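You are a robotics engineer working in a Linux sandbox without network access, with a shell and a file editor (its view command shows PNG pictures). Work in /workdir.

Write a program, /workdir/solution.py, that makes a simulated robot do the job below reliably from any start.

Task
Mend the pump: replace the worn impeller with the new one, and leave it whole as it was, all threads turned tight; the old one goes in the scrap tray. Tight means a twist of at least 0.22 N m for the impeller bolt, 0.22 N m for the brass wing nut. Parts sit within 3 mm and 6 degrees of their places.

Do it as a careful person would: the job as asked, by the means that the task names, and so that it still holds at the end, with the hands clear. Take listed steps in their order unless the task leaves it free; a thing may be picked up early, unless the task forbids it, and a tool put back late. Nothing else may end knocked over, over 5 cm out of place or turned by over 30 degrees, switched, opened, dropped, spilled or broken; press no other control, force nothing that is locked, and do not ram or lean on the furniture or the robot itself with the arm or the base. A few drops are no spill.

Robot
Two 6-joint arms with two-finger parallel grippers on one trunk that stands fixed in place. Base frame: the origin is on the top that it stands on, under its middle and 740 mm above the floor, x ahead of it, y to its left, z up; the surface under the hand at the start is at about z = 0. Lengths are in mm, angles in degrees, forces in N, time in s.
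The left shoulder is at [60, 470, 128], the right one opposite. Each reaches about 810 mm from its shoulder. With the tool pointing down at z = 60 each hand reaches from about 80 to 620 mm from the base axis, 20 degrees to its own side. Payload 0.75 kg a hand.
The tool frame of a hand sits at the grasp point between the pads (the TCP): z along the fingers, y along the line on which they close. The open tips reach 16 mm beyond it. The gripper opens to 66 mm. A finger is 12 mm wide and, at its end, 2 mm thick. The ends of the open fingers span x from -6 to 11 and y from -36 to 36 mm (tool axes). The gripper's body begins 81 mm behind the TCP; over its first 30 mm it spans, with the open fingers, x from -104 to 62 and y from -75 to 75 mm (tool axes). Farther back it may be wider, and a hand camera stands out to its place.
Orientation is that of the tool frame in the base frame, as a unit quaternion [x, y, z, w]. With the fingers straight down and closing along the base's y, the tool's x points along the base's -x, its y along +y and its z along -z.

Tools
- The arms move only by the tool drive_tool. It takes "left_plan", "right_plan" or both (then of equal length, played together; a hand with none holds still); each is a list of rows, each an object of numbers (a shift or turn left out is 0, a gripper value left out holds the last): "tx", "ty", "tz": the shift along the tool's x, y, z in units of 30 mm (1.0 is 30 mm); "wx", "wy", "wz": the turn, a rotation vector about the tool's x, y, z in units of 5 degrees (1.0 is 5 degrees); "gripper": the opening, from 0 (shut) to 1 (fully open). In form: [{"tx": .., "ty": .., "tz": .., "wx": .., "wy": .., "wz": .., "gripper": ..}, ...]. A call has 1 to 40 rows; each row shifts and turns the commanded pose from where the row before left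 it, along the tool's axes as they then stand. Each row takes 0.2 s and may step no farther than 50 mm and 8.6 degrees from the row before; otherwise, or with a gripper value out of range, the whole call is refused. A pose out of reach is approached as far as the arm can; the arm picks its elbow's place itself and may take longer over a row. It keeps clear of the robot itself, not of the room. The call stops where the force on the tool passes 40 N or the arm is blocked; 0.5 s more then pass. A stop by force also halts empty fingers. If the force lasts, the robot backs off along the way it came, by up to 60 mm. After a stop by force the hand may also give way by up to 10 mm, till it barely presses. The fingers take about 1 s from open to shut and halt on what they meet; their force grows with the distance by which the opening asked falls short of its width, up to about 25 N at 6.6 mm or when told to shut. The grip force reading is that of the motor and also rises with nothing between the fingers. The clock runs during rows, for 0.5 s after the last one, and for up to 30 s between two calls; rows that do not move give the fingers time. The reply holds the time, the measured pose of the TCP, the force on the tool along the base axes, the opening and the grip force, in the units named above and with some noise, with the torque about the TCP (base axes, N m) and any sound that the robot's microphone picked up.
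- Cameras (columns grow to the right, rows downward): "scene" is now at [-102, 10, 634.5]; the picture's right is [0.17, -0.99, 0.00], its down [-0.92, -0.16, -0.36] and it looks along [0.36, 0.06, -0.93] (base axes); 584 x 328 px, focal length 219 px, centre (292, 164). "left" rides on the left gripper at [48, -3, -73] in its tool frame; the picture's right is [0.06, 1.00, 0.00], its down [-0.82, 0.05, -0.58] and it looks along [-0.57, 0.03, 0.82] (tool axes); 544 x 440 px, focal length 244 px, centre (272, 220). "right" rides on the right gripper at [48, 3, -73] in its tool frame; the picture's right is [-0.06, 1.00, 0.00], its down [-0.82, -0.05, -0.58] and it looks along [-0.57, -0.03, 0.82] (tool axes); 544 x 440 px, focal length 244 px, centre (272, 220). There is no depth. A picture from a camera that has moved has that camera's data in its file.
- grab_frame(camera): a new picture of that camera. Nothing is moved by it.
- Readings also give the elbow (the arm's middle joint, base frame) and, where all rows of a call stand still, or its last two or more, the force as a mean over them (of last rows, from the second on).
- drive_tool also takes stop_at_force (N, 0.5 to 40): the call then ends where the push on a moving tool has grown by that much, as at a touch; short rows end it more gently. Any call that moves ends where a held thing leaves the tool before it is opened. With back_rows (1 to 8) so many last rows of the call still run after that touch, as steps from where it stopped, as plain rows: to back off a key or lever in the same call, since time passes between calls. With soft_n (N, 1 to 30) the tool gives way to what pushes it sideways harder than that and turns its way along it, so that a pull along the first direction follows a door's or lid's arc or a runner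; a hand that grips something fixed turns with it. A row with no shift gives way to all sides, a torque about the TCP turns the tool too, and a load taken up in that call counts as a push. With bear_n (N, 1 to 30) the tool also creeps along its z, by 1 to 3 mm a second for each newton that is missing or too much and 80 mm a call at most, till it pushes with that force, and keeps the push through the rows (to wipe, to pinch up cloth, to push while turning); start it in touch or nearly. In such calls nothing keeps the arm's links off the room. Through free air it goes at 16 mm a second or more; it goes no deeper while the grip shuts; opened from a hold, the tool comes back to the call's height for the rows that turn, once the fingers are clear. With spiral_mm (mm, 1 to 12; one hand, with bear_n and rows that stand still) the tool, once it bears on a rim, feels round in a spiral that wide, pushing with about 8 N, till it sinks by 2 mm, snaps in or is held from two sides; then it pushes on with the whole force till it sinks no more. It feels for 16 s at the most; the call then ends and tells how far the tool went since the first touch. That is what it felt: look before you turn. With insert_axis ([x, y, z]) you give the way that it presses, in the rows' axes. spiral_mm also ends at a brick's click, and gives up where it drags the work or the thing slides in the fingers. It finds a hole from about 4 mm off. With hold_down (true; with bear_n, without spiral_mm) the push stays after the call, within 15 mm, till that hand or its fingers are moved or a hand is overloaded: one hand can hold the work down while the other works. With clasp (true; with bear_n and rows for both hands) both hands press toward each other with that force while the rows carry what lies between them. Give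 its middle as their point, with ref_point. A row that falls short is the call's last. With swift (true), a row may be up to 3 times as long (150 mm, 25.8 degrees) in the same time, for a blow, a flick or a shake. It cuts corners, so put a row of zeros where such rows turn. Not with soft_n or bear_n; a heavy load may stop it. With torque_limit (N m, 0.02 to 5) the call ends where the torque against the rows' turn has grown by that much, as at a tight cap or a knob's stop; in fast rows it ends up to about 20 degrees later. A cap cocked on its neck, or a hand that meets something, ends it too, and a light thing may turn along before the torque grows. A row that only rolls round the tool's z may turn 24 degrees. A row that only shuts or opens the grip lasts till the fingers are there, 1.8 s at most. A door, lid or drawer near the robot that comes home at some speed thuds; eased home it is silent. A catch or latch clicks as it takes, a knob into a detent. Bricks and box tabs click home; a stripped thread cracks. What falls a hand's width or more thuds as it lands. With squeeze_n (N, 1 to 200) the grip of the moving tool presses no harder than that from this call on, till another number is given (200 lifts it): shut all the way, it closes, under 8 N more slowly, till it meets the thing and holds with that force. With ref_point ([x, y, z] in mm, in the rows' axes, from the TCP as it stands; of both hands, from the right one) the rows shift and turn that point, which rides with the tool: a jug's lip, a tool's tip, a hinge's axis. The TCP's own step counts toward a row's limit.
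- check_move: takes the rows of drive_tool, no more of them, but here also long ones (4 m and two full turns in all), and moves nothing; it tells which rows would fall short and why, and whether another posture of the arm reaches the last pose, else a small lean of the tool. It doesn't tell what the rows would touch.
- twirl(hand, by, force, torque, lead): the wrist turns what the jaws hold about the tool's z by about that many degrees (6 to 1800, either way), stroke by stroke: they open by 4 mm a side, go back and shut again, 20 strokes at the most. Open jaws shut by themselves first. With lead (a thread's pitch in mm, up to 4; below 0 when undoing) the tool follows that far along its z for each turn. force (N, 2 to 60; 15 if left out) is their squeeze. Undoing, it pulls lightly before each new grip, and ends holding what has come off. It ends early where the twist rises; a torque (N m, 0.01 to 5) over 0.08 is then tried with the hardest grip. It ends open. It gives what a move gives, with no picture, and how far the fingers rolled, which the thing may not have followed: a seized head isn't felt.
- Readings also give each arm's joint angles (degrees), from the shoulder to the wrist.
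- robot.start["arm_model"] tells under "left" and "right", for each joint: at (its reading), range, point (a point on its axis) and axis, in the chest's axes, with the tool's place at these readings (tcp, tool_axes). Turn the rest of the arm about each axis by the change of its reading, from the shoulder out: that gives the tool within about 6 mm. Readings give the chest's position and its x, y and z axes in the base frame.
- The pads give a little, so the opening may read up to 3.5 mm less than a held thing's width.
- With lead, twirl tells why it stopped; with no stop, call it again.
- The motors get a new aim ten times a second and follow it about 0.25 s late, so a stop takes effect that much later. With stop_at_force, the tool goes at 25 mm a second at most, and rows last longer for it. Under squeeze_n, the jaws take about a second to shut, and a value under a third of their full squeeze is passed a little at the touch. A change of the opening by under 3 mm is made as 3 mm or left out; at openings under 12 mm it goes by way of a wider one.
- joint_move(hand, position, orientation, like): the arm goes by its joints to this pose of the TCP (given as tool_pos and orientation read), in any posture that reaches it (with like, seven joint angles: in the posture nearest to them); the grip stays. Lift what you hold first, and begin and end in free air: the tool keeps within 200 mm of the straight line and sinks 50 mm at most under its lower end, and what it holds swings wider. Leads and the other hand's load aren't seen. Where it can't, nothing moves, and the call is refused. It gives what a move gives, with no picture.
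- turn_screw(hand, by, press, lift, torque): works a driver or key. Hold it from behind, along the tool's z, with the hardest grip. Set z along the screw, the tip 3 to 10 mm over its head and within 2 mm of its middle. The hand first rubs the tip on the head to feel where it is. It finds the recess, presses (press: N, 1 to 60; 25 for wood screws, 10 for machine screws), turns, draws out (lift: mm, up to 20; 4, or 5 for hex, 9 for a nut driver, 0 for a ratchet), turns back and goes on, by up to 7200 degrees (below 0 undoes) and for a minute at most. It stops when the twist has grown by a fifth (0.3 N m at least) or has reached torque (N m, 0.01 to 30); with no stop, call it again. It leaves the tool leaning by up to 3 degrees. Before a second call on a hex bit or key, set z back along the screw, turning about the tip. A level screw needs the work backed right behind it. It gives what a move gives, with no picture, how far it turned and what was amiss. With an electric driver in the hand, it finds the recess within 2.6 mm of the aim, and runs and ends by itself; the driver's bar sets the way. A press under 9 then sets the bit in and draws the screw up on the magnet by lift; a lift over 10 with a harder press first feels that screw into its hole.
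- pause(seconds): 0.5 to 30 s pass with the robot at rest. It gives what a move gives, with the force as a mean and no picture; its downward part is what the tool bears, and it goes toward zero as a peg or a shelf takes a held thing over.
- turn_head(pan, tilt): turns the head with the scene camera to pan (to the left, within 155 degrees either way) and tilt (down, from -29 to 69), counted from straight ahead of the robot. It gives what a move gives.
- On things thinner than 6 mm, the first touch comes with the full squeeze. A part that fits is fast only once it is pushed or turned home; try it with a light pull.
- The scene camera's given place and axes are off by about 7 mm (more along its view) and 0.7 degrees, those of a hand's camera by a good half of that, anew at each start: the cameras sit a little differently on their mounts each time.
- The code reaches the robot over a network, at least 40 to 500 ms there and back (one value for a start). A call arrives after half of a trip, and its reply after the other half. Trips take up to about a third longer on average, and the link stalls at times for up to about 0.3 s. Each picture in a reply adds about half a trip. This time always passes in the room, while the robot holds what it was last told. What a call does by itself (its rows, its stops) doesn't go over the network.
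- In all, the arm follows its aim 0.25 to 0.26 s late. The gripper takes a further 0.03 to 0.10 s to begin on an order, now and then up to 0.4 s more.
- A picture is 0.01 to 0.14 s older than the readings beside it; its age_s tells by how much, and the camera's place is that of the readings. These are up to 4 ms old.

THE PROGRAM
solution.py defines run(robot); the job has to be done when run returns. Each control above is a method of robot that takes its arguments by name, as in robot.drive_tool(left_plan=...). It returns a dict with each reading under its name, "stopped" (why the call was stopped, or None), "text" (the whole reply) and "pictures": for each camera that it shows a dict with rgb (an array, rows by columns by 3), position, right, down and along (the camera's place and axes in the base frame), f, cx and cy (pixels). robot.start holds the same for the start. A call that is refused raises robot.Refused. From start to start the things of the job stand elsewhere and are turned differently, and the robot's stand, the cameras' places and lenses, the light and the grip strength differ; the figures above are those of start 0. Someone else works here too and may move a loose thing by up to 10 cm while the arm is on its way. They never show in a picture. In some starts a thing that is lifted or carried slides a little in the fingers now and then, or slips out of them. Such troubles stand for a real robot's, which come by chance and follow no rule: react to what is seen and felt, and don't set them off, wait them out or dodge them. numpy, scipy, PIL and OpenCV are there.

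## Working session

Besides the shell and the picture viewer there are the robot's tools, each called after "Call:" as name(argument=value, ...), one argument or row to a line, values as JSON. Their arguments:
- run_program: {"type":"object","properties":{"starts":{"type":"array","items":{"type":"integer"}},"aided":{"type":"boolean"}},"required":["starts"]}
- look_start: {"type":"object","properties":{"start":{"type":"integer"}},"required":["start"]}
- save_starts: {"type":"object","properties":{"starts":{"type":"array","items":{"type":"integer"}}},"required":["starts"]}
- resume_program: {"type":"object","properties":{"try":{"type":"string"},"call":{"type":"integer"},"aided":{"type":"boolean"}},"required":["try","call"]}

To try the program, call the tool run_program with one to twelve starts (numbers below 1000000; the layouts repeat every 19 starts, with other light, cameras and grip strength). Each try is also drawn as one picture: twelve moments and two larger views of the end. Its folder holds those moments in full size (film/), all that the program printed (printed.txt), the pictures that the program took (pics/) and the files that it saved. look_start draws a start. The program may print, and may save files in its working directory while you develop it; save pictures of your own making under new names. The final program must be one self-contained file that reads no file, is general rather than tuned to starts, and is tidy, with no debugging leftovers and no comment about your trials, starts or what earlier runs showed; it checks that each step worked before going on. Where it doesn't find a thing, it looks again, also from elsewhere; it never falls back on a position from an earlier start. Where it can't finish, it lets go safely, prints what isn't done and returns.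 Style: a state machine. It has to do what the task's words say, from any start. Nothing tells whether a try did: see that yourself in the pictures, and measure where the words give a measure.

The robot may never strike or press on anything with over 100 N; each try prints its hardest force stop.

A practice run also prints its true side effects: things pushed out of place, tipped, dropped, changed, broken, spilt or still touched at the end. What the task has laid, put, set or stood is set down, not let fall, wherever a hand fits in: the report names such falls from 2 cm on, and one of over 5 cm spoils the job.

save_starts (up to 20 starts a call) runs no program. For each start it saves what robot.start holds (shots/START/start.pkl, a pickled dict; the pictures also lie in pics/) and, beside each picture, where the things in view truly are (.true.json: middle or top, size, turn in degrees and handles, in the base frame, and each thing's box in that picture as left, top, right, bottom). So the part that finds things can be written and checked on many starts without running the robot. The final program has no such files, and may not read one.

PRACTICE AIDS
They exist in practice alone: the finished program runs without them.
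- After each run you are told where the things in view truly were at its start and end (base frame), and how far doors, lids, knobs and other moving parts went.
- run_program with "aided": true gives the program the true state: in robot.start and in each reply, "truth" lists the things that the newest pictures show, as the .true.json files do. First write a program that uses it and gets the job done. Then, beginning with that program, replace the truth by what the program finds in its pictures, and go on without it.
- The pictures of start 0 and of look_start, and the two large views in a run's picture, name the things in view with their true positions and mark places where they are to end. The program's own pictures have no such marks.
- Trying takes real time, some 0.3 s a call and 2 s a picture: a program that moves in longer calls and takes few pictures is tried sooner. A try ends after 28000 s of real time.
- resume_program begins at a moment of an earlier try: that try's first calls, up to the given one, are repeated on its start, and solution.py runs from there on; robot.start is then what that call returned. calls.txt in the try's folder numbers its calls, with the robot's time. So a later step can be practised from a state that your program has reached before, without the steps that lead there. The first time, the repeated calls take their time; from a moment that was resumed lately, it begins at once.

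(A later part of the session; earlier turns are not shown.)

```bash
cd /workdir && cat src/b_view.py src/c_arm.py
```

```text
# ---------------------------------------------------------------- pictures


def camera_pose(picture):
    u, _, vt = np.linalg.svd(np.array([picture["right"], picture["down"], picture["along"]], float).T)
    return pose(picture["position"], u @ vt)


def level_grid(x_range, y_range, z, cell):
    x, y = np.meshgrid(np.arange(*x_range, cell), np.arange(*y_range, cell), indexing="ij")
    return np.dstack([x, y, np.full(x.shape, float(z))])


class View:
    """A picture with its camera's pose. Colours are judged against that of the wooden bench."""

    def __init__(self, picture, camera, wood=None):
        self.rgb = picture["rgb"]  # DEV
        self.camera = camera
        self.focal = picture["f"]
        self.centre = np.array([picture["cx"], picture["cy"]])
        self.log = cv2.GaussianBlur(np.log(picture["rgb"].astype(np.float32) + 12), (0, 0), 0.7)
        self.clear = np.pad(np.ones(np.array(self.log.shape[:2]) - 6, np.float32), 3)
        tint = np.dstack([self.log.mean(2), self.log[..., 0] - self.log[..., 1], self.log[..., 1] - self.log[..., 2]])
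        if wood is None:
            bench = self.sample(tint, self.project(level_grid((0, 400), (-350, 350), 0, 8))).reshape(-1, 3)
            wood = np.median(bench[bench[:, 2] >= np.median(bench[:, 2]) - 0.1], 0)
        self.wood = wood
        self.light, self.red, self.yellow = np.moveaxis(tint - wood, 2, 0)

    def colour(self, name):
        """How far each pixel has the named colour, from 0 to 1."""
        margin = {"brass": lambda: np.minimum(self.yellow - 0.22, 0.35 - self.red),
                  "yellow": lambda: self.yellow - 0.7,
                  "red": lambda: np.minimum(self.red - 0.6, 0.1 - self.yellow),
                  "rust": lambda: np.minimum(self.red - 0.2, 0.6 - self.red + np.minimum(self.yellow + 0.05, 0)),
                  "grey": lambda: np.minimum(-0.12 - self.light, 0.18 - np.hypot(self.red + 0.17, self.yellow + 0.27)),
                  "steel": lambda: 0.2 - np.hypot(self.red + 0.17, self.yellow + 0.27),
                  "paper": lambda: np.minimum(self.light - 0.05, -0.08 - self.red),
                  "wood": lambda: 0.14 - np.hypot(1.4 * self.red, self.yellow)}[name]()
        return np.clip(0.5 + margin / 0.15, 0, 1).astype(np.float32)

    def project(self, points):
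        p = apply(inverse(self.camera), points)
        return self.centre + self.focal * p[..., :2] / np.maximum(p[..., 2:], 1)

    @staticmethod
    def sample(image, pixels):
        uv = (pixels.reshape(-1, pixels.shape[-2], 2) - 0.5).astype(np.float32)
        values = cv2.remap(image, uv, None, cv2.INTER_LINEAR, borderMode=cv2.BORDER_REPLICATE)
        return values.reshape(pixels.shape[:-1] + image.shape[2:])

    def chart(self, colour, grid):
        """A colour's mask laid out on a level grid."""
        return self.sample(self.colour(colour) * self.clear, self.project(grid))

    def locate(self, colour, centre, span, radius, cell=2.0):
        """The fullest round patch of a colour at the height of centre: its middle, filled share and long axis."""
        size = span + radius
        grid = level_grid(centre[0] + np.array([-size, size]), centre[1] + np.array([-size, size]), centre[2], cell)
        mask = self.chart(colour, grid)
        ticks = np.arange(-1.5 * radius // cell, 1.5 * radius // cell + 2) * cell
        distance = np.hypot(*np.meshgrid(ticks, ticks)) / radius
        disc = (distance < 1) / np.sum(distance < 1)
        score = cv2.filter2D(mask, -1, disc - 0.5 * disc.max() * ((distance > 1.2) & (distance < 1.5)),
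                             borderType=cv2.BORDER_CONSTANT)
        middle = grid.reshape(-1, 3)[np.argmax(score - (apart(grid, centre) > span))]
        for _ in range(3):
            weight = (mask * (apart(grid, middle) < 1.1 * radius)).ravel() + 1e-9
            middle = np.average(grid.reshape(-1, 3), 0, weight)
        axis = np.linalg.eigh(np.cov(grid.reshape(-1, 3).T, aweights=weight))[1][:, -1]
        return upright(middle, bearing(axis)), weight.sum() * cell ** 2 / (np.pi * radius ** 2)

    def paint(self, solid, T, corner, size, fine=4):
        """A solid's silhouette in a window of the picture."""
        canvas = np.zeros((size[1] * fine, size[0] * fine), np.uint8)
        for piece in solid:
            uv = np.clip(((self.project(apply(T, piece)) - corner) * fine - 0.5) * 16, -1e6, 1e6)
            cv2.fillConvexPoly(canvas, cv2.convexHull(uv.round().astype(np.int32)), 255, cv2.LINE_8, 4)
        return cv2.resize(canvas, tuple(map(int, size)), interpolation=cv2.INTER_AREA).astype(np.float32) / 255

    def hide(self, solid, T):
        covered = self.paint(solid, T, np.zeros(2), self.clear.shape[::-1], 1)
        self.clear = self.clear * (1 - cv2.dilate(covered, np.ones((3, 3))))

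    def match(self, solid, colour, guesses, slack):
        """Fits a solid's silhouette to a colour, from the best of the guesses. Gives its pose and the overlap."""
        uv = self.project(np.vstack([apply(T, np.vstack(solid)) for T in guesses]))
        limit = np.array(self.clear.shape[::-1])
        corner = np.clip(uv.min(0) - 14, 0, limit - 8).astype(int)
        size = np.clip(uv.max(0) + 14, corner + 8, limit).astype(int) - corner
        window = np.s_[corner[1]:corner[1] + size[1], corner[0]:corner[0] + size[0]]
        mask, clear = self.colour(colour)[window], self.clear[window]
        rims = cv2.findContours((mask > 0.5).astype(np.uint8), cv2.RETR_EXTERNAL, cv2.CHAIN_APPROX_SIMPLE)[0]
        mask = np.maximum(mask, cv2.erode(cv2.drawContours(np.zeros(mask.shape, np.uint8), rims, -1, 1, -1), None))

        def misfit(T, blur, fine=4):
            return cv2.GaussianBlur((self.paint(solid, T, corner, size, fine) - mask) * clear, (0, 0), blur).ravel()

        T = prior = min(guesses, key=lambda guess: np.sum(misfit(guess, 2, 1) ** 2))
        stiffness = np.diag(0.5 / np.asarray(slack, float) ** 2)
        for blur in (4, 4, 3, 2, 2, 1.2, 1.2, 1.2):
            J = np.array([(misfit(nudge(T, e), blur) - misfit(nudge(T, -e), blur)) / (2 * e.sum())
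                          for e in np.diag([0.3, 0.3, 0.3, 1, 1, 1])])
            T = nudge(T, np.linalg.solve(J @ J.T + stiffness, stiffness @ gap(T, prior) - J @ misfit(T, blur)))
        drawn = self.paint(solid, T, corner, size)
        nearby = clear * cv2.dilate(drawn, np.ones((13, 13)))
        self.matched = (solid, T)  # DEV
        return T, np.sum(np.minimum(drawn, mask) * clear) / max(np.sum(np.maximum(drawn, mask) * nearby), 30)

    def trace(self, outline, T):
        """The outline's points in space and in the picture, and their outward normals there."""
        points = apply(T, outline[:, :3])
        uv = self.project(points)
        along, out = (self.project(points + 0.05 * outline[:, k:k + 3] @ T[:3, :3].T) - uv for k in (3, 6))
        normal = along[:, ::-1] * [1, -1] / (np.linalg.norm(along, axis=1, keepdims=True) + 1e-12)
        return points, uv, normal * np.where((normal * out).sum(1) < 0, -1, 1)[:, None]

    def facing(self, outline, T):
        """The outline of a round thing, turned about its axis so that its x points at the camera."""
        turn = rot(UP * bearing(apply(inverse(T), self.camera[:3, 3])))
        return np.hstack([(outline[:, :9].reshape(-1, 3) @ turn.T).reshape(-1, 9), outline[:, 9:]])

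    def edges(self, uv, normal, polarity, reach):
        """How far along each normal the likeliest edge lies, and whether there is one."""
        s = np.arange(-reach - 1, reach + 1.01, 0.5)
        values = self.sample(self.log, uv[:, None] + normal[:, None] * s[:, None])
        step, s = values[:, 2:] - values[:, :-2], s[1:-1]
        strength = np.where(polarity[:, None] != 0, polarity[:, None] * step.mean(2), np.sqrt((step ** 2).mean(2)))
        inner = strength[:, 1:-1]
        peak = (inner >= strength[:, 2:]) & (inner > strength[:, :-2])
        k = np.argmax(peak * inner * np.exp(-0.5 * (s[1:-1] / reach) ** 2), 1) + 1
        i = np.arange(len(uv))
        a, b, c = strength[i, k - 1], strength[i, k], strength[i, k + 1]
        return s[k] + 0.25 * (a - c) / np.minimum(a - 2 * b + c, -1e-6), peak[i, k - 1] & (b > 0.03)

    def edge_rating(self, outline):
        """A function that tells how well an outline lies on edges, for a pose and many shifts of it."""
        smooth = cv2.GaussianBlur(self.log, (0, 0), 1.0)
        slopes = [cv2.Sobel(smooth, cv2.CV_32F, *d) / 8 * self.clear[..., None] for d in ((1, 0), (0, 1))]

        def rate(T, shifts):
            points, _, normal = self.trace(outline, T)
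            uv = self.project(points + shifts)
            rise = sum(self.sample(slope, uv) * normal[:, k:k + 1] for k, slope in enumerate(slopes))
            rise = np.where(outline[:, 9] != 0, rise.mean(2) * outline[:, 9], np.sqrt((rise ** 2).mean(2)))
            return np.clip(rise, -0.1, 0.1).mean(1)

        return rate

    def hole_rating(self, holes):
        """A function that tells how well a pattern of holes lies on small dark spots."""
        dark = cv2.morphologyEx(self.light, cv2.MORPH_BLACKHAT, np.ones((15, 15)))
        dark = cv2.GaussianBlur(np.minimum(dark, 0.6) * self.clear, (0, 0), 1.5)
        return lambda T, shifts: self.sample(dark, self.project(apply(T, holes) + shifts)).mean(1)

    def measure(self, outline, T, reach):
        """For each point of an outline: its shift per unit of motion, its way to an edge, and if it is found and seen."""
        points, uv, normal = self.trace(outline, T)
        offset, found = self.edges(uv, normal, outline[:, 9], reach)
        motions = [np.tile(e, (len(uv), 1)) for e in np.eye(3)]
        motions += [np.radians(np.cross(e, points - T[:3, 3])) for e in np.eye(3)]
        J = np.array([((self.project(points + 0.01 * m) - uv) * normal).sum(1) * 100 for m in motions]).T
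        return J, offset, found, self.sample(self.clear, uv) > 0.99


def search(ratings, guesses, span, step):
    """Slides each guessed pose over a grid of level shifts; gives the one that is rated best."""
    grid = level_grid((-span, span + 0.01), (-span, span + 0.01), 0, step).reshape(-1, 1, 3)
    scores = np.array([sum(rate(T, grid) for rate in ratings) for T in guesses])
    guess, cell = np.unravel_index(scores.argmax(), scores.shape)
    return pose(grid[cell, 0]) @ guesses[guess]


def fit(sights, T, slack, reaches=(4, 3, 2, 2, 1.5, 1.5), bloom=0.001):
    """Draws a thing's outline onto the edges in each (view, outline). Gives its pose and the share that matches.

    Blur may make the thing look thinner or thicker by about `bloom` pixels."""
    prior, stiffness, step = T, np.diag(0.5 / np.r_[slack, bloom] ** 2), np.zeros(7)
    for reach in reaches:
        J, offset, found, seen = map(np.concatenate, zip(*[view.measure(edge, T, reach) for view, edge in sights]))
        J, step[:6] = np.c_[J, np.ones(len(J))], 0
        for _ in range(6):
            weight = found * seen / (1 + ((offset - J @ step) * 4 / reach) ** 2) ** 2
            step = np.linalg.solve(J.T @ (J * weight[:, None]) + stiffness,
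                                   J.T @ (weight * offset) + stiffness @ np.r_[gap(T, prior), 0])
        T = nudge(T, step[:6])
    fit.bloom = step[6]  # DEV
    matched = found & seen & (abs(offset - J @ step) < 0.7)
    k = 0  # DEV
    for view, edge in sights: view.__dict__.setdefault('fits', []).append((edge, T, matched[k:k + len(edge)])); k += len(edge)  # DEV
    return T, matched.sum() / max(seen.sum(), 0.25 * len(seen))


# ---------------------------------------------------------------- the robot


class Link:
    """The robot and its latest readings."""

    def __init__(self, robot):
        self.robot = robot
        self.reading = dict(robot.start)

    def call(self, name, **arguments):
        try:
            reply = getattr(self.robot, name)(**arguments)
        except self.robot.Refused as refusal:
            raise Trouble(f"{name} was refused: {refusal}")
        self.reading.update(reply)
        return reply

    def picture(self, camera):
        return self.call("grab_frame", camera=camera)["pictures"][camera]


class Arm:
    """One arm. Its poses are corrected for the joints' zero errors, its moves for their stiction."""

    JOINTS = [0, 1, 3, 4, 5, 6]
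    WRIST = 200.0                                               # behind the TCP
    STIFFNESS = np.array([2.5, 2.4, 4.0, 0.7, 1.5, 0.2])        # N m per degree
    PLAY = np.array([0.15, 0.9, 0.4, 0.15, 0.18, 0.25])         # how far a moving joint trails its aim
    TRUST = np.array([0.15, 0.6, 0.3, 0.3, 0.3, 0.2])           # weight of the felt against the reckoned lead
    FINE = np.array([0.06, 0.08, 0.08, 0.12, 0.12, 0.3])        # the least turn that is worth asking for
    BODY = np.array([(0, y, -96, 26) for y in (-62, -30, 0, 30, 62)]    # the gripper as balls: centre and radius
                    + [(0, s * 42, -52, 20) for s in (1, -1)] + [(3, s * 32, -18, 13) for s in (1, -1)]
                    + [(55, 0, -84, 24), (-78, 0, -135, 32), (0, 0, -150, 45), (0, 0, -200, 50)], float)

    def __init__(self, link, side):
        self.link, self.side = link, side
        self.sign = 1 if side == "left" else -1
        model = link.reading["arm_model"][side]
        chest = pose(link.reading["chest position"], np.array(link.reading["chest axes"]).T)
        axes = np.array(model["axis"])[self.JOINTS] @ chest[:3, :3].T
        self.axes = axes / np.linalg.norm(axes, axis=1, keepdims=True)
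        self.points = apply(chest, np.array(model["point"])[self.JOINTS])
        self.limits = np.array(model["range"])[self.JOINTS]
        self.zero = np.array(model["at"])[self.JOINTS]
        self.home = chest @ pose(model["tcp"], Rotation.from_matrix(np.array(model["tool_axes"]).T).as_matrix())
        self.shoulder = self.points[1]
        self.bias = np.zeros(6)
        self.aim, self.play = None, self.PLAY
        self.mount = inverse(self.reported()) @ camera_pose(link.reading["pictures"][side])
        self.wood = None

    # ---- where it is

    def read(self, name):
        return np.array(self.link.reading[f"{self.side}_{name}"])

    def opening(self):
        return float(self.read("opening"))

    def twist(self):
        """The torque with which the hand turns things anticlockwise, as seen from above."""
        return -float(self.read("ft_torque")[2])

    def reported(self):
        return pose(self.read("tool_pos"), Rotation.from_quat(self.read("orientation")).as_matrix())

    def kinematics(self, q):
        """The tool's pose at joint angles q, and its change per degree of each joint."""
        T, axes, points = np.eye(4), [], []
        for axis, point, turn in zip(self.axes, self.points, rot(self.axes * (q - self.zero)[:, None])):
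            axes.append(T[:3, :3] @ axis)
            points.append(apply(T, point))
            T = T @ pose(point - turn @ point, turn)
        T = T @ self.home
        return T, np.hstack([np.radians(np.cross(axes, T[:3, 3] - np.array(points))), axes]).T

    def angles(self):
        """The true joint angles: the rounded readings, refined by the reported pose, plus the zero errors."""
        q = self.read("joint angles")[self.JOINTS]
        T, J = self.kinematics(q)
        weighted = J.T / np.repeat([0.06, 0.04], 3) ** 2
        return q + np.linalg.solve(weighted @ J + np.eye(6) / 0.04 ** 2, weighted @ gap(T, self.reported())) + self.bias

    def tool(self):
        return self.kinematics(self.angles())[0]

    def azimuth(self, position):
        return bearing(position - self.shoulder)

    def lead(self):
        """How far each joint's aim is ahead of the joint, from the motors' torques and from what was asked."""
        T, J = self.kinematics(self.angles())
        at_wrist = np.degrees(J[:3].T) + np.cross(J[3:].T, -self.WRIST * T[:3, 2])
        torques = np.r_[at_wrist[:3] @ self.read("contact_force") / 1000, J[3:, 3:].T @ self.read("ft_torque")]
        felt = -torques / self.STIFFNESS
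        if self.aim is None:
            return felt
        reckoned = self.aim - self.angles()
        return reckoned + self.TRUST * (felt - reckoned)

    # ---- what it sees

    def view(self):
        view = View(self.link.picture(self.side), self.tool() @ self.mount, self.wood)
        view.hide(finger_solid(self.opening()), self.tool())
        return view

    def find_mount(self):
        """Finds where the hand's camera truly sits, from the open fingers over the bare bench."""
        picture = self.link.picture(self.side)
        wood = View(picture, self.tool() @ self.mount, np.zeros(3))
        between = np.s_[int(wood.centre[1]) - 100:int(wood.centre[1]) + 60, int(wood.centre[0]) - 45:int(wood.centre[0]) + 45]
        self.wood = np.array([np.median(channel[between]) for channel in (wood.light, wood.red, wood.yellow)])
        view, outline = View(picture, self.mount, self.wood), finger_outline(self.opening())
        T = search([view.edge_rating(outline)], [shift(z=z) for z in range(-14, 15, 2)], 12, 0.6)
        T, share = fit([(view, outline)], T, [6, 6, 6, 0.3, 0.3, 0.3])
        note('mount', self.side, gap(np.eye(4), T), share, self.wood)  # DEV
        if share > 0.6:
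            self.mount = inverse(T) @ self.mount
        return share > 0.6

    # ---- where it can go

    def solve(self, target, q):
        """The joint angles near q for a pose, or None."""
        for _ in range(30):
            T, J = self.kinematics(q)
            error = gap(T, target)
            if np.abs(error).max() < 0.005:
                return q
            step = np.linalg.solve(J.T @ J + 1e-4 * np.eye(6), J.T @ error)
            q = q + step * min(1, 20 / np.abs(step).max())
        return None

    def allows(self, q, margin=1.0):
        return np.all((q - self.bias > self.limits[:, 0] + margin) & (q - self.bias < self.limits[:, 1] - margin))

    def posture(self, target):
        """The joint angles for a pose, with the elbow up, or None where the arm cannot take it."""
        azimuth = self.azimuth(target[:3, 3])
        turn = wrap(bearing(-target[:3, 0]) - azimuth)
        q = self.solve(target, np.array([-self.sign * azimuth, 10, 80, 0, 90, self.sign * turn]))
        if q is None:
            return None
        q[5] = wrap(q[5])
        return q if self.allows(q) else None

    def clearance(self, T, obstacles):
        """How far the gripper at T keeps from each upright cylinder (x, y, radius, top), and the forearm from the trunk."""
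        balls = np.c_[apply(T, self.BODY[:, :3]), self.BODY[:, 3]][:, None]
        gaps = np.maximum(apart(balls, obstacles) - obstacles[:, 2], balls[..., 2] - obstacles[:, 3]) - balls[..., 3]
        forearm = np.linspace(balls[-1, 0, :3], self.shoulder, 20)
        return np.r_[gaps.min(0), apart(forearm, POLE).min() - POLE[2] - 35]

    def line(self, q, target, pace):
        """Joint angles along the straight line from q to a pose, a row apart; the wrist rolls within its range."""
        start, end = self.kinematics(q)[0], self.posture(target)
        require(end is not None, f"a place is out of the {self.side} arm's reach")
        lean = np.cross(start[:3, 2], target[:3, 2])
        size = np.linalg.norm(lean)
        lean *= np.degrees(np.arctan2(size, start[:3, 2] @ target[:3, 2])) / (size + 1e-12)
        way = np.r_[target[:3, 3] - start[:3, 3], lean]
        swing = np.linalg.norm(lean) + abs(end[5] - q[5] - end[0] + q[0])
        count = int(np.ceil(max(np.linalg.norm(way[:3]) / pace, swing / 6.0, 1)))
        path, first = [], q
        for k in range(1, count + 1):
            q = self.solve(nudge(start, way * k / count), q)
            require(q is not None and self.allows(np.r_[q[:5], 0], -2), f"a way leads out of the {self.side} arm's reach")
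            path.append(np.r_[q[:5], first[5] + (end[5] - first[5]) * k / count])
        return path

    # ---- how it moves

    def drive(self, rows, **options):
        """Plays rows. Gives whether a torque limit ended them; any other stop is a trouble."""
        stopped = self.link.call("drive_tool", **{f"{self.side}_plan": rows}, **options)["stopped"]
        if stopped:
            note('   STOP', stopped)  # DEV
            self.aim = None
            require("torque_limit" in options and "torque" in stopped, stopped)
        return bool(stopped)

    def move(self, *targets, pace=35.0, rest=0, pressing=False):
        """Goes through poses on straight lines, leading each joint by its stiction in the way that it is to turn.

        A greater lead that a joint has is kept, unless it comes from pressing on something."""
        path = [self.angles()]
        for target in targets:
            path += self.line(path[-1], target, pace)
        anchor, turned, lead, way = path[0].copy(), path[0].copy(), self.lead(), np.zeros(6)
        before, rows = self.kinematics(anchor + lead - self.bias)[0], []
        for q in path[1:]:
            moving = np.abs(q - anchor) > self.FINE
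            turning = moving & (np.sign(q - anchor) != way)
            way[moving], turned[turning], anchor[moving] = np.sign(q - anchor)[moving], anchor[turning], q[moving]
            lead = way * (self.play if pressing else np.maximum(self.play, way * lead))
            after = self.kinematics(q + lead - self.bias)[0]
            rows += as_rows(inverse(before) @ after)
            before = after
        rows += [{}] * rest
        self.aim = None
        for k in range(0, len(rows), 40):
            self.drive(rows[k:k + 40])
        dragged = (way * (self.angles() - turned) > 0.6) & (not pressing)
        self.aim = self.angles() + way * self.play
        self.play = np.where(dragged, np.clip(way * self.lead(), 0.6 * self.PLAY, 1.7 * self.PLAY), self.play)
        self.aim = np.where(dragged, self.angles() + way * self.play, path[-1] + lead)

    def travel(self, target, height):
        """Rises to a height, crosses round the trunk and comes down to a pose."""
        here = self.tool()
        way = [at_height(T, max(T[2, 3], height)) for T in (here, target)]
        line = np.linspace(way[0][:3, 3], way[1][:3, 3], 21)
        nearest = np.argmin(apart(line, POLE))
        if 0 < nearest < 20 and apart(line[nearest], POLE) < 175:
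            corner = np.r_[185 * heading(bearing(line[nearest] + [20, 0, 0]))[:2], line[nearest, 2]]
            way.insert(1, pose(corner, way[int(nearest > 10)][:3, :3]))
        self.move(*way[int(here[2, 3] >= height):], target, rest=2)

    def push(self, way):
        """Shifts the aim along the base's axes without turning it."""
        if self.aim is not None:
            self.aim = self.solve(pose(way) @ self.kinematics(self.aim)[0], self.aim)
        self.drive(as_rows(pose(self.tool()[:3, :3].T @ way)))

    def glide(self, point, goal, beyond=0.0, force=4.0, near=6.0):
        """Steers a point of the hand up or down the plumb line through goal, in steps that are shortest when near.

        Goes on straight down past goal by `beyond`, or ends where the hand bears with `force`. Gives how far short it is."""
        frame = rot(UP * self.azimuth(goal))
        errors, free = [(apply(self.tool(), point) - goal) @ frame], []
        way = -1 if beyond > 1 else -np.sign(errors[0][2])
        load = 0  # DEV
        while way * errors[-1][2] < beyond - 0.7 and len(errors) < 90:
            size = np.clip((-way * errors[-1][2] - near) / 3, 1, 3)
            limit = size * np.array([0.5, 1]) * (way * errors[-1][2] < 1)
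            self.push(frame @ np.r_[np.clip(-0.6 * errors[-1][:2], -limit, limit), way * size])
            errors.append((apply(self.tool(), point) - goal) @ frame)
            load = -way * self.read("contact_force")[2]
            gained = [way * (errors[-1][2] - before[2]) for before in errors[::-1]]
            if gained[1] > 0.5:
                free.append(load)
            stalled = len(gained) > 2 and gained[2] < 0.5 * size
            bearing_with = load - (max(np.median(free), 4) if free else 12)
            if bearing_with > (force if stalled else force + 8) or len(gained) > 12 and gained[12] < 1:
                break
        note('    glide', len(errors), np.median(free) if free else None, float(load), np.round(np.array(errors[-5:]).T, 1).tolist())  # DEV
        return -way * errors[-1][2]

    def relax(self):
        """Takes the strain out of the joints, so that the hand stays put when it lets go."""
        self.move(self.tool())

    def grip(self, opening):
        self.drive([{"gripper": opening / 66}, {}])
        return self.opening()

    def roll(self, angle, pace=20.0, **options):
        """Rolls the hand about its own axis, anticlockwise as seen from above. Gives whether a torque limit ended it."""
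        count = int(np.ceil(abs(angle) / pace))
        stopped = self.drive([{"wz": -angle / count / 5}] * count, **options)
        if self.aim is not None:
            self.aim[5] = self.angles()[5] + np.sign(angle) * self.sign * self.play[5]
        return stopped


class Survey:
    """Works out the pump's place and the joints' zero errors from the hands' sightings of the pump."""

    def __init__(self, arms):
        self.arms, self.sightings = arms, []

    def add(self, arm, seen):
        """Takes in a sighting, corrects the arms and gives the pump's pose."""
        self.sightings.append((self.arms.index(arm), arm.angles() - arm.bias, inverse(arm.tool()) @ seen))
        spread = np.r_[np.tile([0.7, 0.7, 0.7, 2.5, 2.5, 2.5], 2), 50, 50, 0.7, 20]
        guess = at_height(levelled(seen), STRAINER_TOP)

        def pump_at(x):
            return nudge(guess, np.r_[x[12:15], 0, 0, x[15]])

        def misfit(x):
            errors = [gap(self.arms[k].kinematics(q + x[6 * k:6 * k + 6])[0] @ relative, pump_at(x))
                      for k, q, relative in self.sightings]
            return np.r_[(np.array(errors) / np.repeat([0.7, 0.25], 3)).ravel(), x / spread]

        x = least_squares(misfit, np.zeros(16), method="lm").x
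        for k, each in enumerate(self.arms):
            each.bias, each.aim = x[6 * k:6 * k + 6], None
        note('survey', x[:12], pump_at(x)[:3, 3], 'res', np.abs(misfit(x)[:-16]).max())  # DEV
        return pump_at(x)
```

```bash
cd /workdir && cat src/d_parts.py && sed -n 1,330p src/e_job.py
```

```text
# ---------------------------------------------------------------- the parts


class Part:
    """A loose part: how it is seen and gripped, where it was seen last, and how it sits in the hand if it is held."""

    GRIP_HEIGHT = 0.0       # of the pads above the part's origin
    PAD = np.zeros(3)       # the point of the hand that goes there
    LEAN = 0.0
    YAWS = range(0, 360, 15)
    OPENING, WIDTH = 52.0, 0.0
    STAND = 0.0             # its origin's height when it stands on the bench
    ROOM = 45.0             # the free radius that it needs there
    CRUISE = 215.0          # the height at which the hand clears everything with it
    COLOUR, RADIUS, MIDDLE, FILL = "brass", 0.0, 0.0, (0.0, 0.0)    # the patch of colour that it makes

    def __init__(self, name, arm, T):
        self.name, self.arm, self.pose = name, arm, T
        self.held, self.lost, self.misses = None, False, 0

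    def grasp(self, yaw):
        """The hand's pose in the part's frame."""
        return hand(UP * self.GRIP_HEIGHT, yaw, self.LEAN) @ pose(-self.PAD)

    def grip_point(self):
        return self.pose[:3, 3] + UP * self.GRIP_HEIGHT

    def is_gripped(self):
        return abs(self.arm.opening() - self.WIDTH) < 2.5

    def spot(self, view, span, centre):
        """Finds the part roughly, by its colour, at the height where it was and within a span of a centre."""
        centre = np.r_[centre[:2], self.pose[2, 3] + self.MIDDLE]
        T, fill = view.locate(self.COLOUR, centre, span, self.RADIUS, 1 + span / 150)
        note('  spot', self.name, T[:3, 3], fill)  # DEV
        require(self.FILL[0] < fill < self.FILL[1], f"the {self.name} is not to be seen")
        self.pose = shift(z=-self.MIDDLE) @ T

    def see(self, view, span=5.0):
        """Finds the part exactly: in the hand, within a short span of where it was, or by its colour within a long one."""
        if self.held is not None:
            self.pose = self.arm.tool() @ self.held
        if span > 30:
            self.spot(view, span, self.pose[:3, 3])
        T, share = self.align(view, min(span, 24), span > 30)
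        note('  see', self.name, T[:3, 3], round(bearing(T[:3, 0])), round(tilt(T), 1), 'd', gap(self.pose, T)[:3], float(share))  # DEV
        require(share > 1, f"the {self.name} is not where it was expected")
        self.pose = T
        if self.held is not None:
            self.held = inverse(self.arm.tool()) @ T
        return T

    def raised(self, span):
        """The poses to try at different heights: a held part may have slid down in the fingers."""
        heights = np.linspace(-span / 3, span / 3, 5) if self.held is None else (0, -2, -4, -6, -8)
        return [shift(z=z) @ self.pose for z in heights]

    def align(self, view, span, any_yaw):
        """Fits the part's shape. Gives its pose, and how well it matches (1 is just enough)."""
        raise NotImplementedError


class Strainer(Part):
    GRIP_HEIGHT, OPENING, WIDTH = 19.0, 66.0, 31.1
    COLOUR, RADIUS, MIDDLE, FILL = "grey", 82.0, -6.0, (0.55, 1.2)
    STAND, ROOM, CRUISE = 34.0, 76.0, 225.0

    def align(self, view, span, any_yaw):
        yaws = range(-90, 90, 3) if any_yaw else range(-6, 7, 2)
        guesses = [T @ spin(yaw) for T in self.raised(span) for yaw in yaws]
        T = search([view.hole_rating(HOLES)], guesses, span, 1.5)
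        for _ in range(2):
            T, share = fit([(view, STRAINER)], T, [30, 30, 30, 5, 5, 5])
        return T, share / 0.42


class Fastener(Part):
    """A threaded part that the fingers spin by half turns."""

    HALF_TURNS = 13         # from tight to free
    PITCH = 1.0
    SINK = 0.0              # the share of its rise by which the fingers take it deeper
    LAG = 0.0               # by which it trails the fingers that undo it
    TWIST = 0.0             # the reading, with the wrist's friction in it, at which the fingers are done
    undone = 0              # half turns

    def rise(self):
        return self.PITCH / 2 * np.clip(self.undone, 0, self.HALF_TURNS)

    def grip_point(self):
        return super().grip_point() - UP * self.SINK * self.rise()

    def count_half_turn(self, way):
        before = self.rise()
        self.undone += way
        self.pose = shift(z=self.rise() - before) @ self.pose


class Nut(Fastener):
    GRIP_HEIGHT, PAD, OPENING, WIDTH = 19.5, np.array([1, 0, 0]), 52.0, 14.6
    YAWS, ROOM = (0, 180), 40.0
    RADIUS, MIDDLE, FILL = 22.0, 12.0, (0.12, 0.7)
    PITCH, SINK, LAG, TWIST = 1.25, 0.35, 26.0, 0.58

    def align(self, view, span, any_yaw):
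        if self.held is None:
            guesses = [self.pose @ spin(yaw) for yaw in range(-90, 90, 10)]
            slack = [5, 5, 0.5 if self.pose[2, 3] < 50 else 0.1, 0.1, 0.1, 30]
        else:
            guesses = [T @ spin(yaw) for T in self.raised(span) for yaw in range(-20, 21, 10)]
            slack = [0.1, 0.1, 3, 2, 2, 30]
        T, overlap = view.match(NUT, "brass", guesses, slack)
        return T, overlap / 0.7


class Impeller(Part):
    GRIP_HEIGHT, PAD, LEAN, OPENING, WIDTH = 16.5, np.array([4, 0, 11.5]), 22.0, 45.0, 25.3
    RADIUS, MIDDLE, FILL = 40.0, 6.0, (0.6, 1.25)

    def align(self, view, span, any_yaw):
        T = search([view.edge_rating(IMPELLER)], self.raised(span), span, 0.8)
        T, share = fit([(view, IMPELLER)], T, [5, 5, 4, 3, 3, 0.1] if self.held is not None else [5, 5, 4, 1, 1, 0.1])
        return T, share / 0.4


class WornImpeller(Impeller):
    COLOUR = "rust"


class Bolt(Fastener):
    GRIP_HEIGHT, OPENING, WIDTH = 4.8, 34.0, 18.4
    SINK, TWIST = 0.75, 0.14
    STAND = 22.0

    def align(self, view, span, any_yaw):
        if self.held is None:
            steps = np.arange(-span, span + 0.1, 3)
            guesses, slack = [shift(x, y) @ self.pose for x in steps for y in steps], [5, 5, 0.1, 0.1, 0.1, 0.1]
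        else:
            guesses, slack = self.raised(span), [0.1, 0.1, 3, 0.1, 0.1, 0.1]
        T, overlap = view.match(BOLT, "steel", guesses, slack)
        return T, overlap / 0.72


class Key(Part):
    GRIP_HEIGHT, LEAN, OPENING, WIDTH = 106.5, 30.0, 45.0, 13.9
    YAWS, CRUISE = (0, 180), 280.0
    COLOUR, RADIUS, MIDDLE, FILL = "yellow", 42.0, 108.0, (0.07, 0.6)

    def align(self, view, span, any_yaw):
        if self.held is None:
            T, overlap = view.match(KEY_HANDLE, "brass", [self.pose], [9, 9, 0.5, 0.1, 0.1, 10])
            return T, overlap / 0.75
        view.hide(KEY_HANDLE, self.pose)
        grip = self.pose @ shift(z=self.GRIP_HEIGHT)
        swings = [grip @ pose(turn=rot([a, b, 0])) @ shift(z=-self.GRIP_HEIGHT)
                  for a in np.arange(-5, 5.1, 0.5) for b in np.arange(-9, 9.1, 0.6)]
        return self.fit_shaft([view], search([view.edge_rating(view.facing(KEY_SHAFT, self.pose))], swings, 0, 1), 0.5)

    def fit_shaft(self, views, T, slide):
        """Fits the shaft of the held key, which may swing about the grip and slide in it a little."""
        down = np.r_[0, 0, -self.GRIP_HEIGHT, np.zeros(7)]
        sights = [(view, view.facing(KEY_SHAFT, T) + down) for view in views]
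        grip, share = fit(sights, T @ shift(z=self.GRIP_HEIGHT), [slide] * 3 + [4, 4, 0.1], (3, 3, 2, 2, 2), 1)
        T = grip @ shift(z=-self.GRIP_HEIGHT)
        end_share = fit([(view, view.facing(KEY_END, T)) for view in views], T, [0.001] * 6, (2,), 1)[1]
        note('  shaft', float(share), float(end_share))  # DEV
        return T, min(share / 0.5, end_share / 0.4)


class Tray(Part):
    STAND = TRAY_FLOOR
    COLOUR, RADIUS, MIDDLE, FILL = "red", 68.0, 18.0, (0.6, 1.3)

    def align(self, view, span, any_yaw):
        steps = np.linspace(-span, span, 5)
        guesses = [upright(self.pose[:3, 3] + [x, y, 0], yaw) for x in steps for y in steps for yaw in range(0, 90, 10)]
        T, overlap = view.match(TRAY, "red", guesses, [9, 9, 0.02, 0.01, 0.01, 10])
        return T, overlap / 0.7


# ---------------------------------------------------------------- the job


class Job:
    """The state machine. Each state is a method that gives the next state, or raises Trouble and is tried again."""

    KEY_TWIST = 0.55    # the reading, with the wrist's friction in it, at which the bolt is surely tight
    VISITS = 5          # to one state, at the most

    def __init__(self, robot):
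        self.link = Link(robot)
        self.left, self.right = self.arms = [Arm(self.link, side) for side in ("left", "right")]
        self.strainer = Strainer("strainer", self.left, shift(150, 0, STRAINER_TOP))
        self.key = Key("hex key", self.right, shift(150, 0, KEY_TIP))
        self.new = Impeller("new impeller", self.right, shift(150, 0, 0))
        self.tray = Tray("scrap tray", self.right, shift(150, 0, TRAY_FLOOR))
        self.worn = WornImpeller("worn impeller", self.right, None)
        self.bolt = Bolt("impeller bolt", self.left, None)
        self.nuts = [Nut(f"{arm.side} wing nut", arm, None) for arm in self.arms]
        self.parts = [self.strainer, self.key, self.new, self.tray, self.worn, self.bolt, *self.nuts]
        self.nut = self.nuts[0]
        self.pump = self.key_home = self.hand_at_shaft = self.wood = self.leaflet = None
        self.scene_error = np.zeros(3)
        self.parking, self.seats = {}, {}
        self.closing = False

    # ---- looking

    def scene(self):
        picture = self.link.picture("scene")
        view = View(picture, pose(-self.scene_error) @ camera_pose(picture), self.wood)
        self.wood = view.wood
        return view

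    def spot_from_above(self, *parts):
        """Finds parts anywhere on the bench with the head's camera, turning the head if need be."""
        for pan in (0, -25, 25):
            if abs(self.link.reading["head pan, tilt"][0] - pan) > 1:
                self.link.call("turn_head", pan=pan, tilt=66)
            view = self.scene()
            try:
                for part in parts:
                    part.spot(view, 360, [150, 0])
                return view
            except Trouble as trouble:
                complaint = trouble
        raise complaint

    def find(self, part, span=12, arm=None):
        """Finds a part with a hand's camera, near its last place or else farther off."""
        view, last = (arm or part.arm).view(), part.pose
        for reach in (span, 130):
            try:
                return part.see(view, reach)
            except Trouble:
                part.pose = last
        part.lost = True
        raise Trouble(f"the {part.name} is not where it was expected")

    def overviews(self, part):
        """Views from above of where a part was last: the head's, and those of a hand's camera from several sides."""
        for pan in (0, 30 * part.arm.sign):
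            self.link.call("turn_head", pan=pan, tilt=66)
            yield self.scene()
        arm, place = part.arm, part.pose[:3, 3]
        for turn in (0, 90, -90, 170):
            yaw = arm.azimuth(place) + turn
            look = at_height(hand(place - 40 * heading(yaw), yaw), 260)
            if arm.posture(look) is not None and arm.clearance(look, self.obstacles()).min() > 10:
                self.travel(arm, look)
                yield arm.view()

    def hunt(self, part):
        """Looks for a part that has been moved or has fallen."""
        last = part.pose
        for view in self.overviews(part):
            for other in self.parts:
                if other is not part and other.pose is not None and other.COLOUR in (part.COLOUR, "yellow"):
                    view.hide([cylinder(other.RADIUS + 12, other.MIDDLE - 14, other.MIDDLE + 14)], other.pose)
            try:
                part.pose = last if last[2, 3] < part.STAND + 15 else at_height(last, part.STAND)
                part.spot(view, 220, last[:3, 3])
                part.lost = False
                return
            except Trouble:
                part.pose = last
        raise Trouble(f"the {part.name} is nowhere to be seen")

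    def on_pump(self, x, z):
        return at_height(self.pump @ shift(x), z)

    def obstacles(self):
        """What stands on the bench, as upright cylinders (x, y, radius, top)."""
        things = [POLE, (*self.pump[:2, 3], 86, HOUSING_TOP), (*apply(self.pump, [-30, -100, 0])[:2], 22, 125),
                  (*self.tray.pose[:2, 3], 80, 30), *self.leaflet]
        things += [(*self.on_pump(x, 0)[:2, 3], 5, STUD_TOP) for x in (-STUD, STUD)]
        things += [(*arm.shoulder[:2], *size) for arm in self.arms for size in ((110, 20), (80, 180))]
        things += [(*apply(self.key_home, [x, 0, 0])[:2], 14, 122) for x in (-26, 0, 26)]
        if self.strainer.held is None:
            things += [(*self.strainer.pose[:2, 3], 82, self.strainer.pose[2, 3])]
        return np.array(things, float)

    def choose_parking(self, view, *parts):
        """Chooses free places on the bench, near the pump, for parts."""
        grid = level_grid((-100, 520), (-560, 560), 0, 4)
        paper = cv2.blur(view.chart("paper", grid), (5, 5)) > 0.6
        self.leaflet = [(x, y, 10, 265) for x, y, _ in grid[::5, ::5][paper[::5, ::5]] if x > 0]
        taken = cv2.medianBlur((view.chart("wood", grid) < 0.5).astype(np.uint8), 3)
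        taken |= apart(grid, self.pump[:3, 3]) < 115
        room = 4 * cv2.distanceTransform(np.pad(1 - taken, 1), cv2.DIST_L2, 5)[1:-1, 1:-1]
        for part in parts:
            reach = apart(grid, part.arm.shoulder)
            usable = (room > part.ROOM) & (reach > 190) & (reach < 470) & (grid[..., 0] > 15)
            require(usable.any(), f"there is no room for the {part.name}")
            score = np.minimum(room, 110) - 0.1 * apart(grid, self.pump[:3, 3])
            self.parking[part] = grid[usable][np.argmax(score[usable])]
            distance = apart(grid, self.parking[part])
            room = np.minimum(room, distance - 45) * (distance > 135)
        note('parking', *self.parking.values())  # DEV

    # ---- handling

    def load(self, arm):
        """The part that an arm holds, or None."""
        return next((part for part in self.parts if part.arm is arm and part.held is not None), None)

    def travel(self, arm, target):
        """Goes to a pose over everything on the bench, or straight there if it is just above or below."""
        nearby = apart(arm.tool()[:3, 3], target[:3, 3]) < 25 and np.linalg.norm(gap(arm.tool(), target)[3:]) < 25
        arm.travel(target, 0 if nearby else (self.load(arm) or Part).CRUISE)

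    def rest(self, arm):
        lean = (self.load(arm) or Part).LEAN
        self.travel(arm, hand([230 + 3 * lean, arm.sign * 450, 320], 0, lean))

    def best_pose(self, arm, candidates, hover):
        """Of hand poses that would all do, the one in reach that keeps clearest of things and is easiest on the arm."""
        obstacles, rated = self.obstacles(), []
        for T in candidates:
            postures = [arm.posture(shift(z=z) @ T) for z in (0, hover)]
            if all(q is not None for q in postures):
                crowding = np.sum(np.minimum(arm.clearance(T, obstacles) - 25, 0) ** 2) / 25
                rated.append((-crowding - 0.05 * abs(postures[0][5]), len(rated), T))
        require(rated, f"a place is out of the {arm.side} arm's reach")
        note('  best', float(max(rated)[0]), round(bearing(-max(rated)[2][:3, 0])))  # DEV
        return max(rated)[2]

    def reach_for(self, part, yaws=None):
        """Brings the open hand round a part, following it if it has been moved. Yaws are those allowed to the hand."""
        arm = part.arm
        arm.grip(part.OPENING)
        for _ in range(4):
            before = levelled(part.pose)
            turns = part.YAWS if yaws is None else np.array(yaws) - bearing(before[:3, 0])
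            grasp = self.best_pose(arm, [before @ part.grasp(turn) for turn in turns], 50)
            self.travel(arm, shift(z=50) @ grasp)
            change = gap(before, levelled(self.find(part)))
            turn = change[5] if yaws is None else 0
            if np.linalg.norm(change[:2]) < 10 and abs(turn) < 10:
                break
        turned = rot(UP * turn) @ grasp[:3, :3]
        arm.move(pose(part.grip_point() + UP * 22 - turned @ part.PAD, turned))
        part.see(arm.view())
        require(arm.glide(part.PAD, part.grip_point(), near=3) < 3, f"the hand does not get down to the {part.name}")

    def close_on(self, part):
        """Shuts the fingers on a part. On the bolt they may have met the hub below its collar, or the cap above."""
        for _ in range(4 if part is self.bolt else 1):
            excess = part.arm.grip(0) - part.WIDTH
            if part.is_gripped():
                return
            note('  missed', part.arm.opening())  # DEV
            if part is self.bolt:
                part.arm.grip(part.OPENING)
                part.pose = shift(z=1.6 if excess > 0 else -2.5) @ part.pose
                part.arm.glide(part.PAD, part.grip_point(), beyond=0.4)
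        raise Trouble(f"the fingers have missed the {part.name}")

    def take_hold(self, part):
        """Grips the part that the hand is round, and notes how it sits in the fingers."""
        self.close_on(part)
        if part is not self.key:
            with suppress(Trouble):
                part.see(part.arm.view(), 3)
        part.held = inverse(part.arm.tool()) @ levelled(part.pose)

    def lift(self, part, by, force=10.0):
        """Draws the held part straight up, with no more than a force. Gives whether it came."""
        arm = part.arm
        short = arm.glide(part.held[:3, 3], apply(arm.tool(), part.held[:3, 3]) + UP * by, force=force, near=-9)
        require(part.is_gripped(), f"the {part.name} has slipped out of the fingers")
        return short < 3

    def pick(self, part, lift, yaws=None):
        if part.held is None:
            self.reach_for(part, yaws)
            self.take_hold(part)
            self.seats.setdefault(part, levelled(part.pose))
            require(self.lift(part, lift), f"the {part.name} does not come up")

    def carry(self, part, goals, hover):
        """Carries the held part over the handiest of the goals, and looks how it sits in the hand by then."""
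        arm = part.arm
        self.travel(arm, shift(z=hover) @ self.best_pose(arm, [goal @ inverse(part.held) for goal in goals], hover))
        require(part.is_gripped(), f"the {part.name} has slipped out of the fingers")
        view = arm.view()
        part.see(view)
        return view

    def lower(self, part, place, near=6.0, force=3.0, within=4.0):
        """Lowers the held part until it rests, which has to be within so much of the place's height."""
        short = part.arm.glide(part.held[:3, 3], place, beyond=9, force=force, near=near)
        require(part.is_gripped(), f"the {part.name} has slipped out of the fingers")
        require(short < within, f"the {part.name} stops {short:.0f} mm above its place")

    def let_go(self, part):
        arm = part.arm
        if part.held is not None:
            part.pose, part.held = levelled(arm.tool() @ part.held), None
        arm.relax()
        arm.grip(part.OPENING)
        arm.move(shift(z=45) @ arm.tool(), pace=15)

    def park(self, part, goals):
        """Sets a part down on the bench, and looks how it stands."""
        self.pick(part, 16)
        self.carry(part, goals, 28)
        self.lower(part, goals[0][:3, 3], near=9, within=10)
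        self.let_go(part)
        self.find(part)
        self.rest(part.arm)

    @staticmethod
    def any_way_round(place):
        return [upright(place, yaw) for yaw in range(0, 360, 15)]

    # ---- turning threads by hand

    def thread(self, part):
        """Where the bolt or a nut sits when it is screwed home."""
        return self.on_pump(0, BOLT_TOP) if part is self.bolt else self.on_pump(part.arm.sign * STUD, STRAINER_TOP)

    def first_yaw(self, part):
        """The hand's yaw at the clockwise end of its strokes, which keep its overhang away from the trunk."""
        return part.arm.azimuth(self.thread(part)[:3, 3]) - 90 + 30 * part.arm.sign

    def stroke_left(self, part):
        """How far the hand has yet to roll to the clockwise end of its stroke."""
        return wrap(bearing(-part.arm.tool()[:3, 0]) - self.first_yaw(part) - 90) + 90

    def is_on_thread(self, part):
        return part.pose is None or part.held is None and apart(part.pose[:3, 3], self.thread(part)[:3, 3]) < 9

    def sight_thread(self, part, yaw, ahead=0.0):
        """Hovers over a thread. Gives the view, and from the part beneath where the bolt or nut sits when it is home."""
        arm, home = part.arm, self.thread(part)
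        self.travel(arm, hand(home[:3, 3] + UP * (part.GRIP_HEIGHT + 44) + ahead * heading(yaw), yaw))
        view = arm.view()
        if part is self.bolt:
            beneath = self.new if self.closing else self.worn
            beneath.pose = self.on_pump(0, IMPELLER_SEAT)
            return view, beneath.see(view, 8)[:3, 3] + UP * (BOLT_TOP - IMPELLER_SEAT)
        self.strainer.pose = self.pump
        return view, apply(self.strainer.see(view, 8), [arm.sign * STUD, 0, 0])

    def grip_on_thread(self, part):
        """Grips the bolt or a nut that is on its thread, somewhere within the hand's stroke."""
        part.arm.grip(part.OPENING)
        yaw = self.first_yaw(part)
        view, home = self.sight_thread(part, yaw + 90 * (part is not self.bolt))
        part.pose = pose(home + UP * part.rise())
        if part is not self.bolt:
            yaw += (bearing(self.find(part)[:3, 0]) + 20 - yaw) % 180 - 20
        self.reach_for(part, [yaw])
        self.close_on(part)

    def regrip(self, part, way):
        """After half a turn, anticlockwise if way is 1: opens the fingers, rolls back and follows the thread."""
        arm = part.arm
        arm.grip(part.OPENING)
        arm.roll(-180 * way)
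        part.count_half_turn(way)
        if not -1.8 < arm.tool()[2, 3] - part.grip_point()[2] < 1.0:
            arm.glide(part.PAD, part.grip_point())
        self.close_on(part)

    def unscrew(self, part):
        """Spins a gripped part off its thread by half turns, and draws it off once it is free."""
        arm = part.arm
        arm.roll(180 - self.stroke_left(part))
        while part.undone < part.HALF_TURNS + 8:
            self.regrip(part, 1)
            arm.roll(180)
            note('  undo', part.undone, arm.twist(), arm.opening(), arm.tool()[:3, 3] - part.pose[:3, 3])  # DEV
            if part.undone >= part.HALF_TURNS and (part.undone - part.HALF_TURNS) % 2 == 0:
                part.pose = upright(part.pose[:3, 3], bearing(-arm.tool()[:3, 0]) - part.LAG)
                self.take_hold(part)
                if self.lift(part, 16, force=4):
                    part.undone = 0
                    return
                part.held = None
                arm.relax()
        raise Trouble(f"the {part.name} does not come off")

    def set_on_thread(self, part):
        """Stands the bolt or a nut on its thread, and leaves the fingers pressing it down lightly."""
        arm, yaw = part.arm, self.first_yaw(part) + 180
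        self.pick(part, 16)
        view, home = self.sight_thread(part, yaw, 0 if part is self.bolt else 14)
        require(part.is_gripped(), f"the {part.name} has slipped out of the fingers")
        part.see(view)
        if part is not self.bolt:
            view.hide(NUT, part.pose)
            outline = view.facing(STUD_END, pose(home))
            stud = search([view.edge_rating(outline)], [pose(home)], 4, 0.25)
            stud, share = fit([(view, outline)], stud, [3, 3, 0.05, 0.1, 0.1, 0.1], bloom=1)
            note('  stud', stud[:3, 3] - home, float(share), float(fit.bloom))  # DEV
            require(share > 0.5, "the stud is not to be seen")
            home = stud[:3, 3] + heading(yaw) * (0, 1.5, -1.5)[part.misses % 3]
        start = home + UP * part.PITCH / 2 * part.HALF_TURNS
        arm.move(pose(start + UP * 26 - part.pose[:3, 3]) @ arm.tool())
        self.lower(part, start, near=9)
        part.pose, part.undone = pose(start), part.HALF_TURNS

    def stroke(self, part):
        """Half a turn clockwise, in small steps wherever the twist rises. Gives whether the part got tight."""
        arm, wary, twists = part.arm, 0, [0.0]
        for _ in range(70):
```

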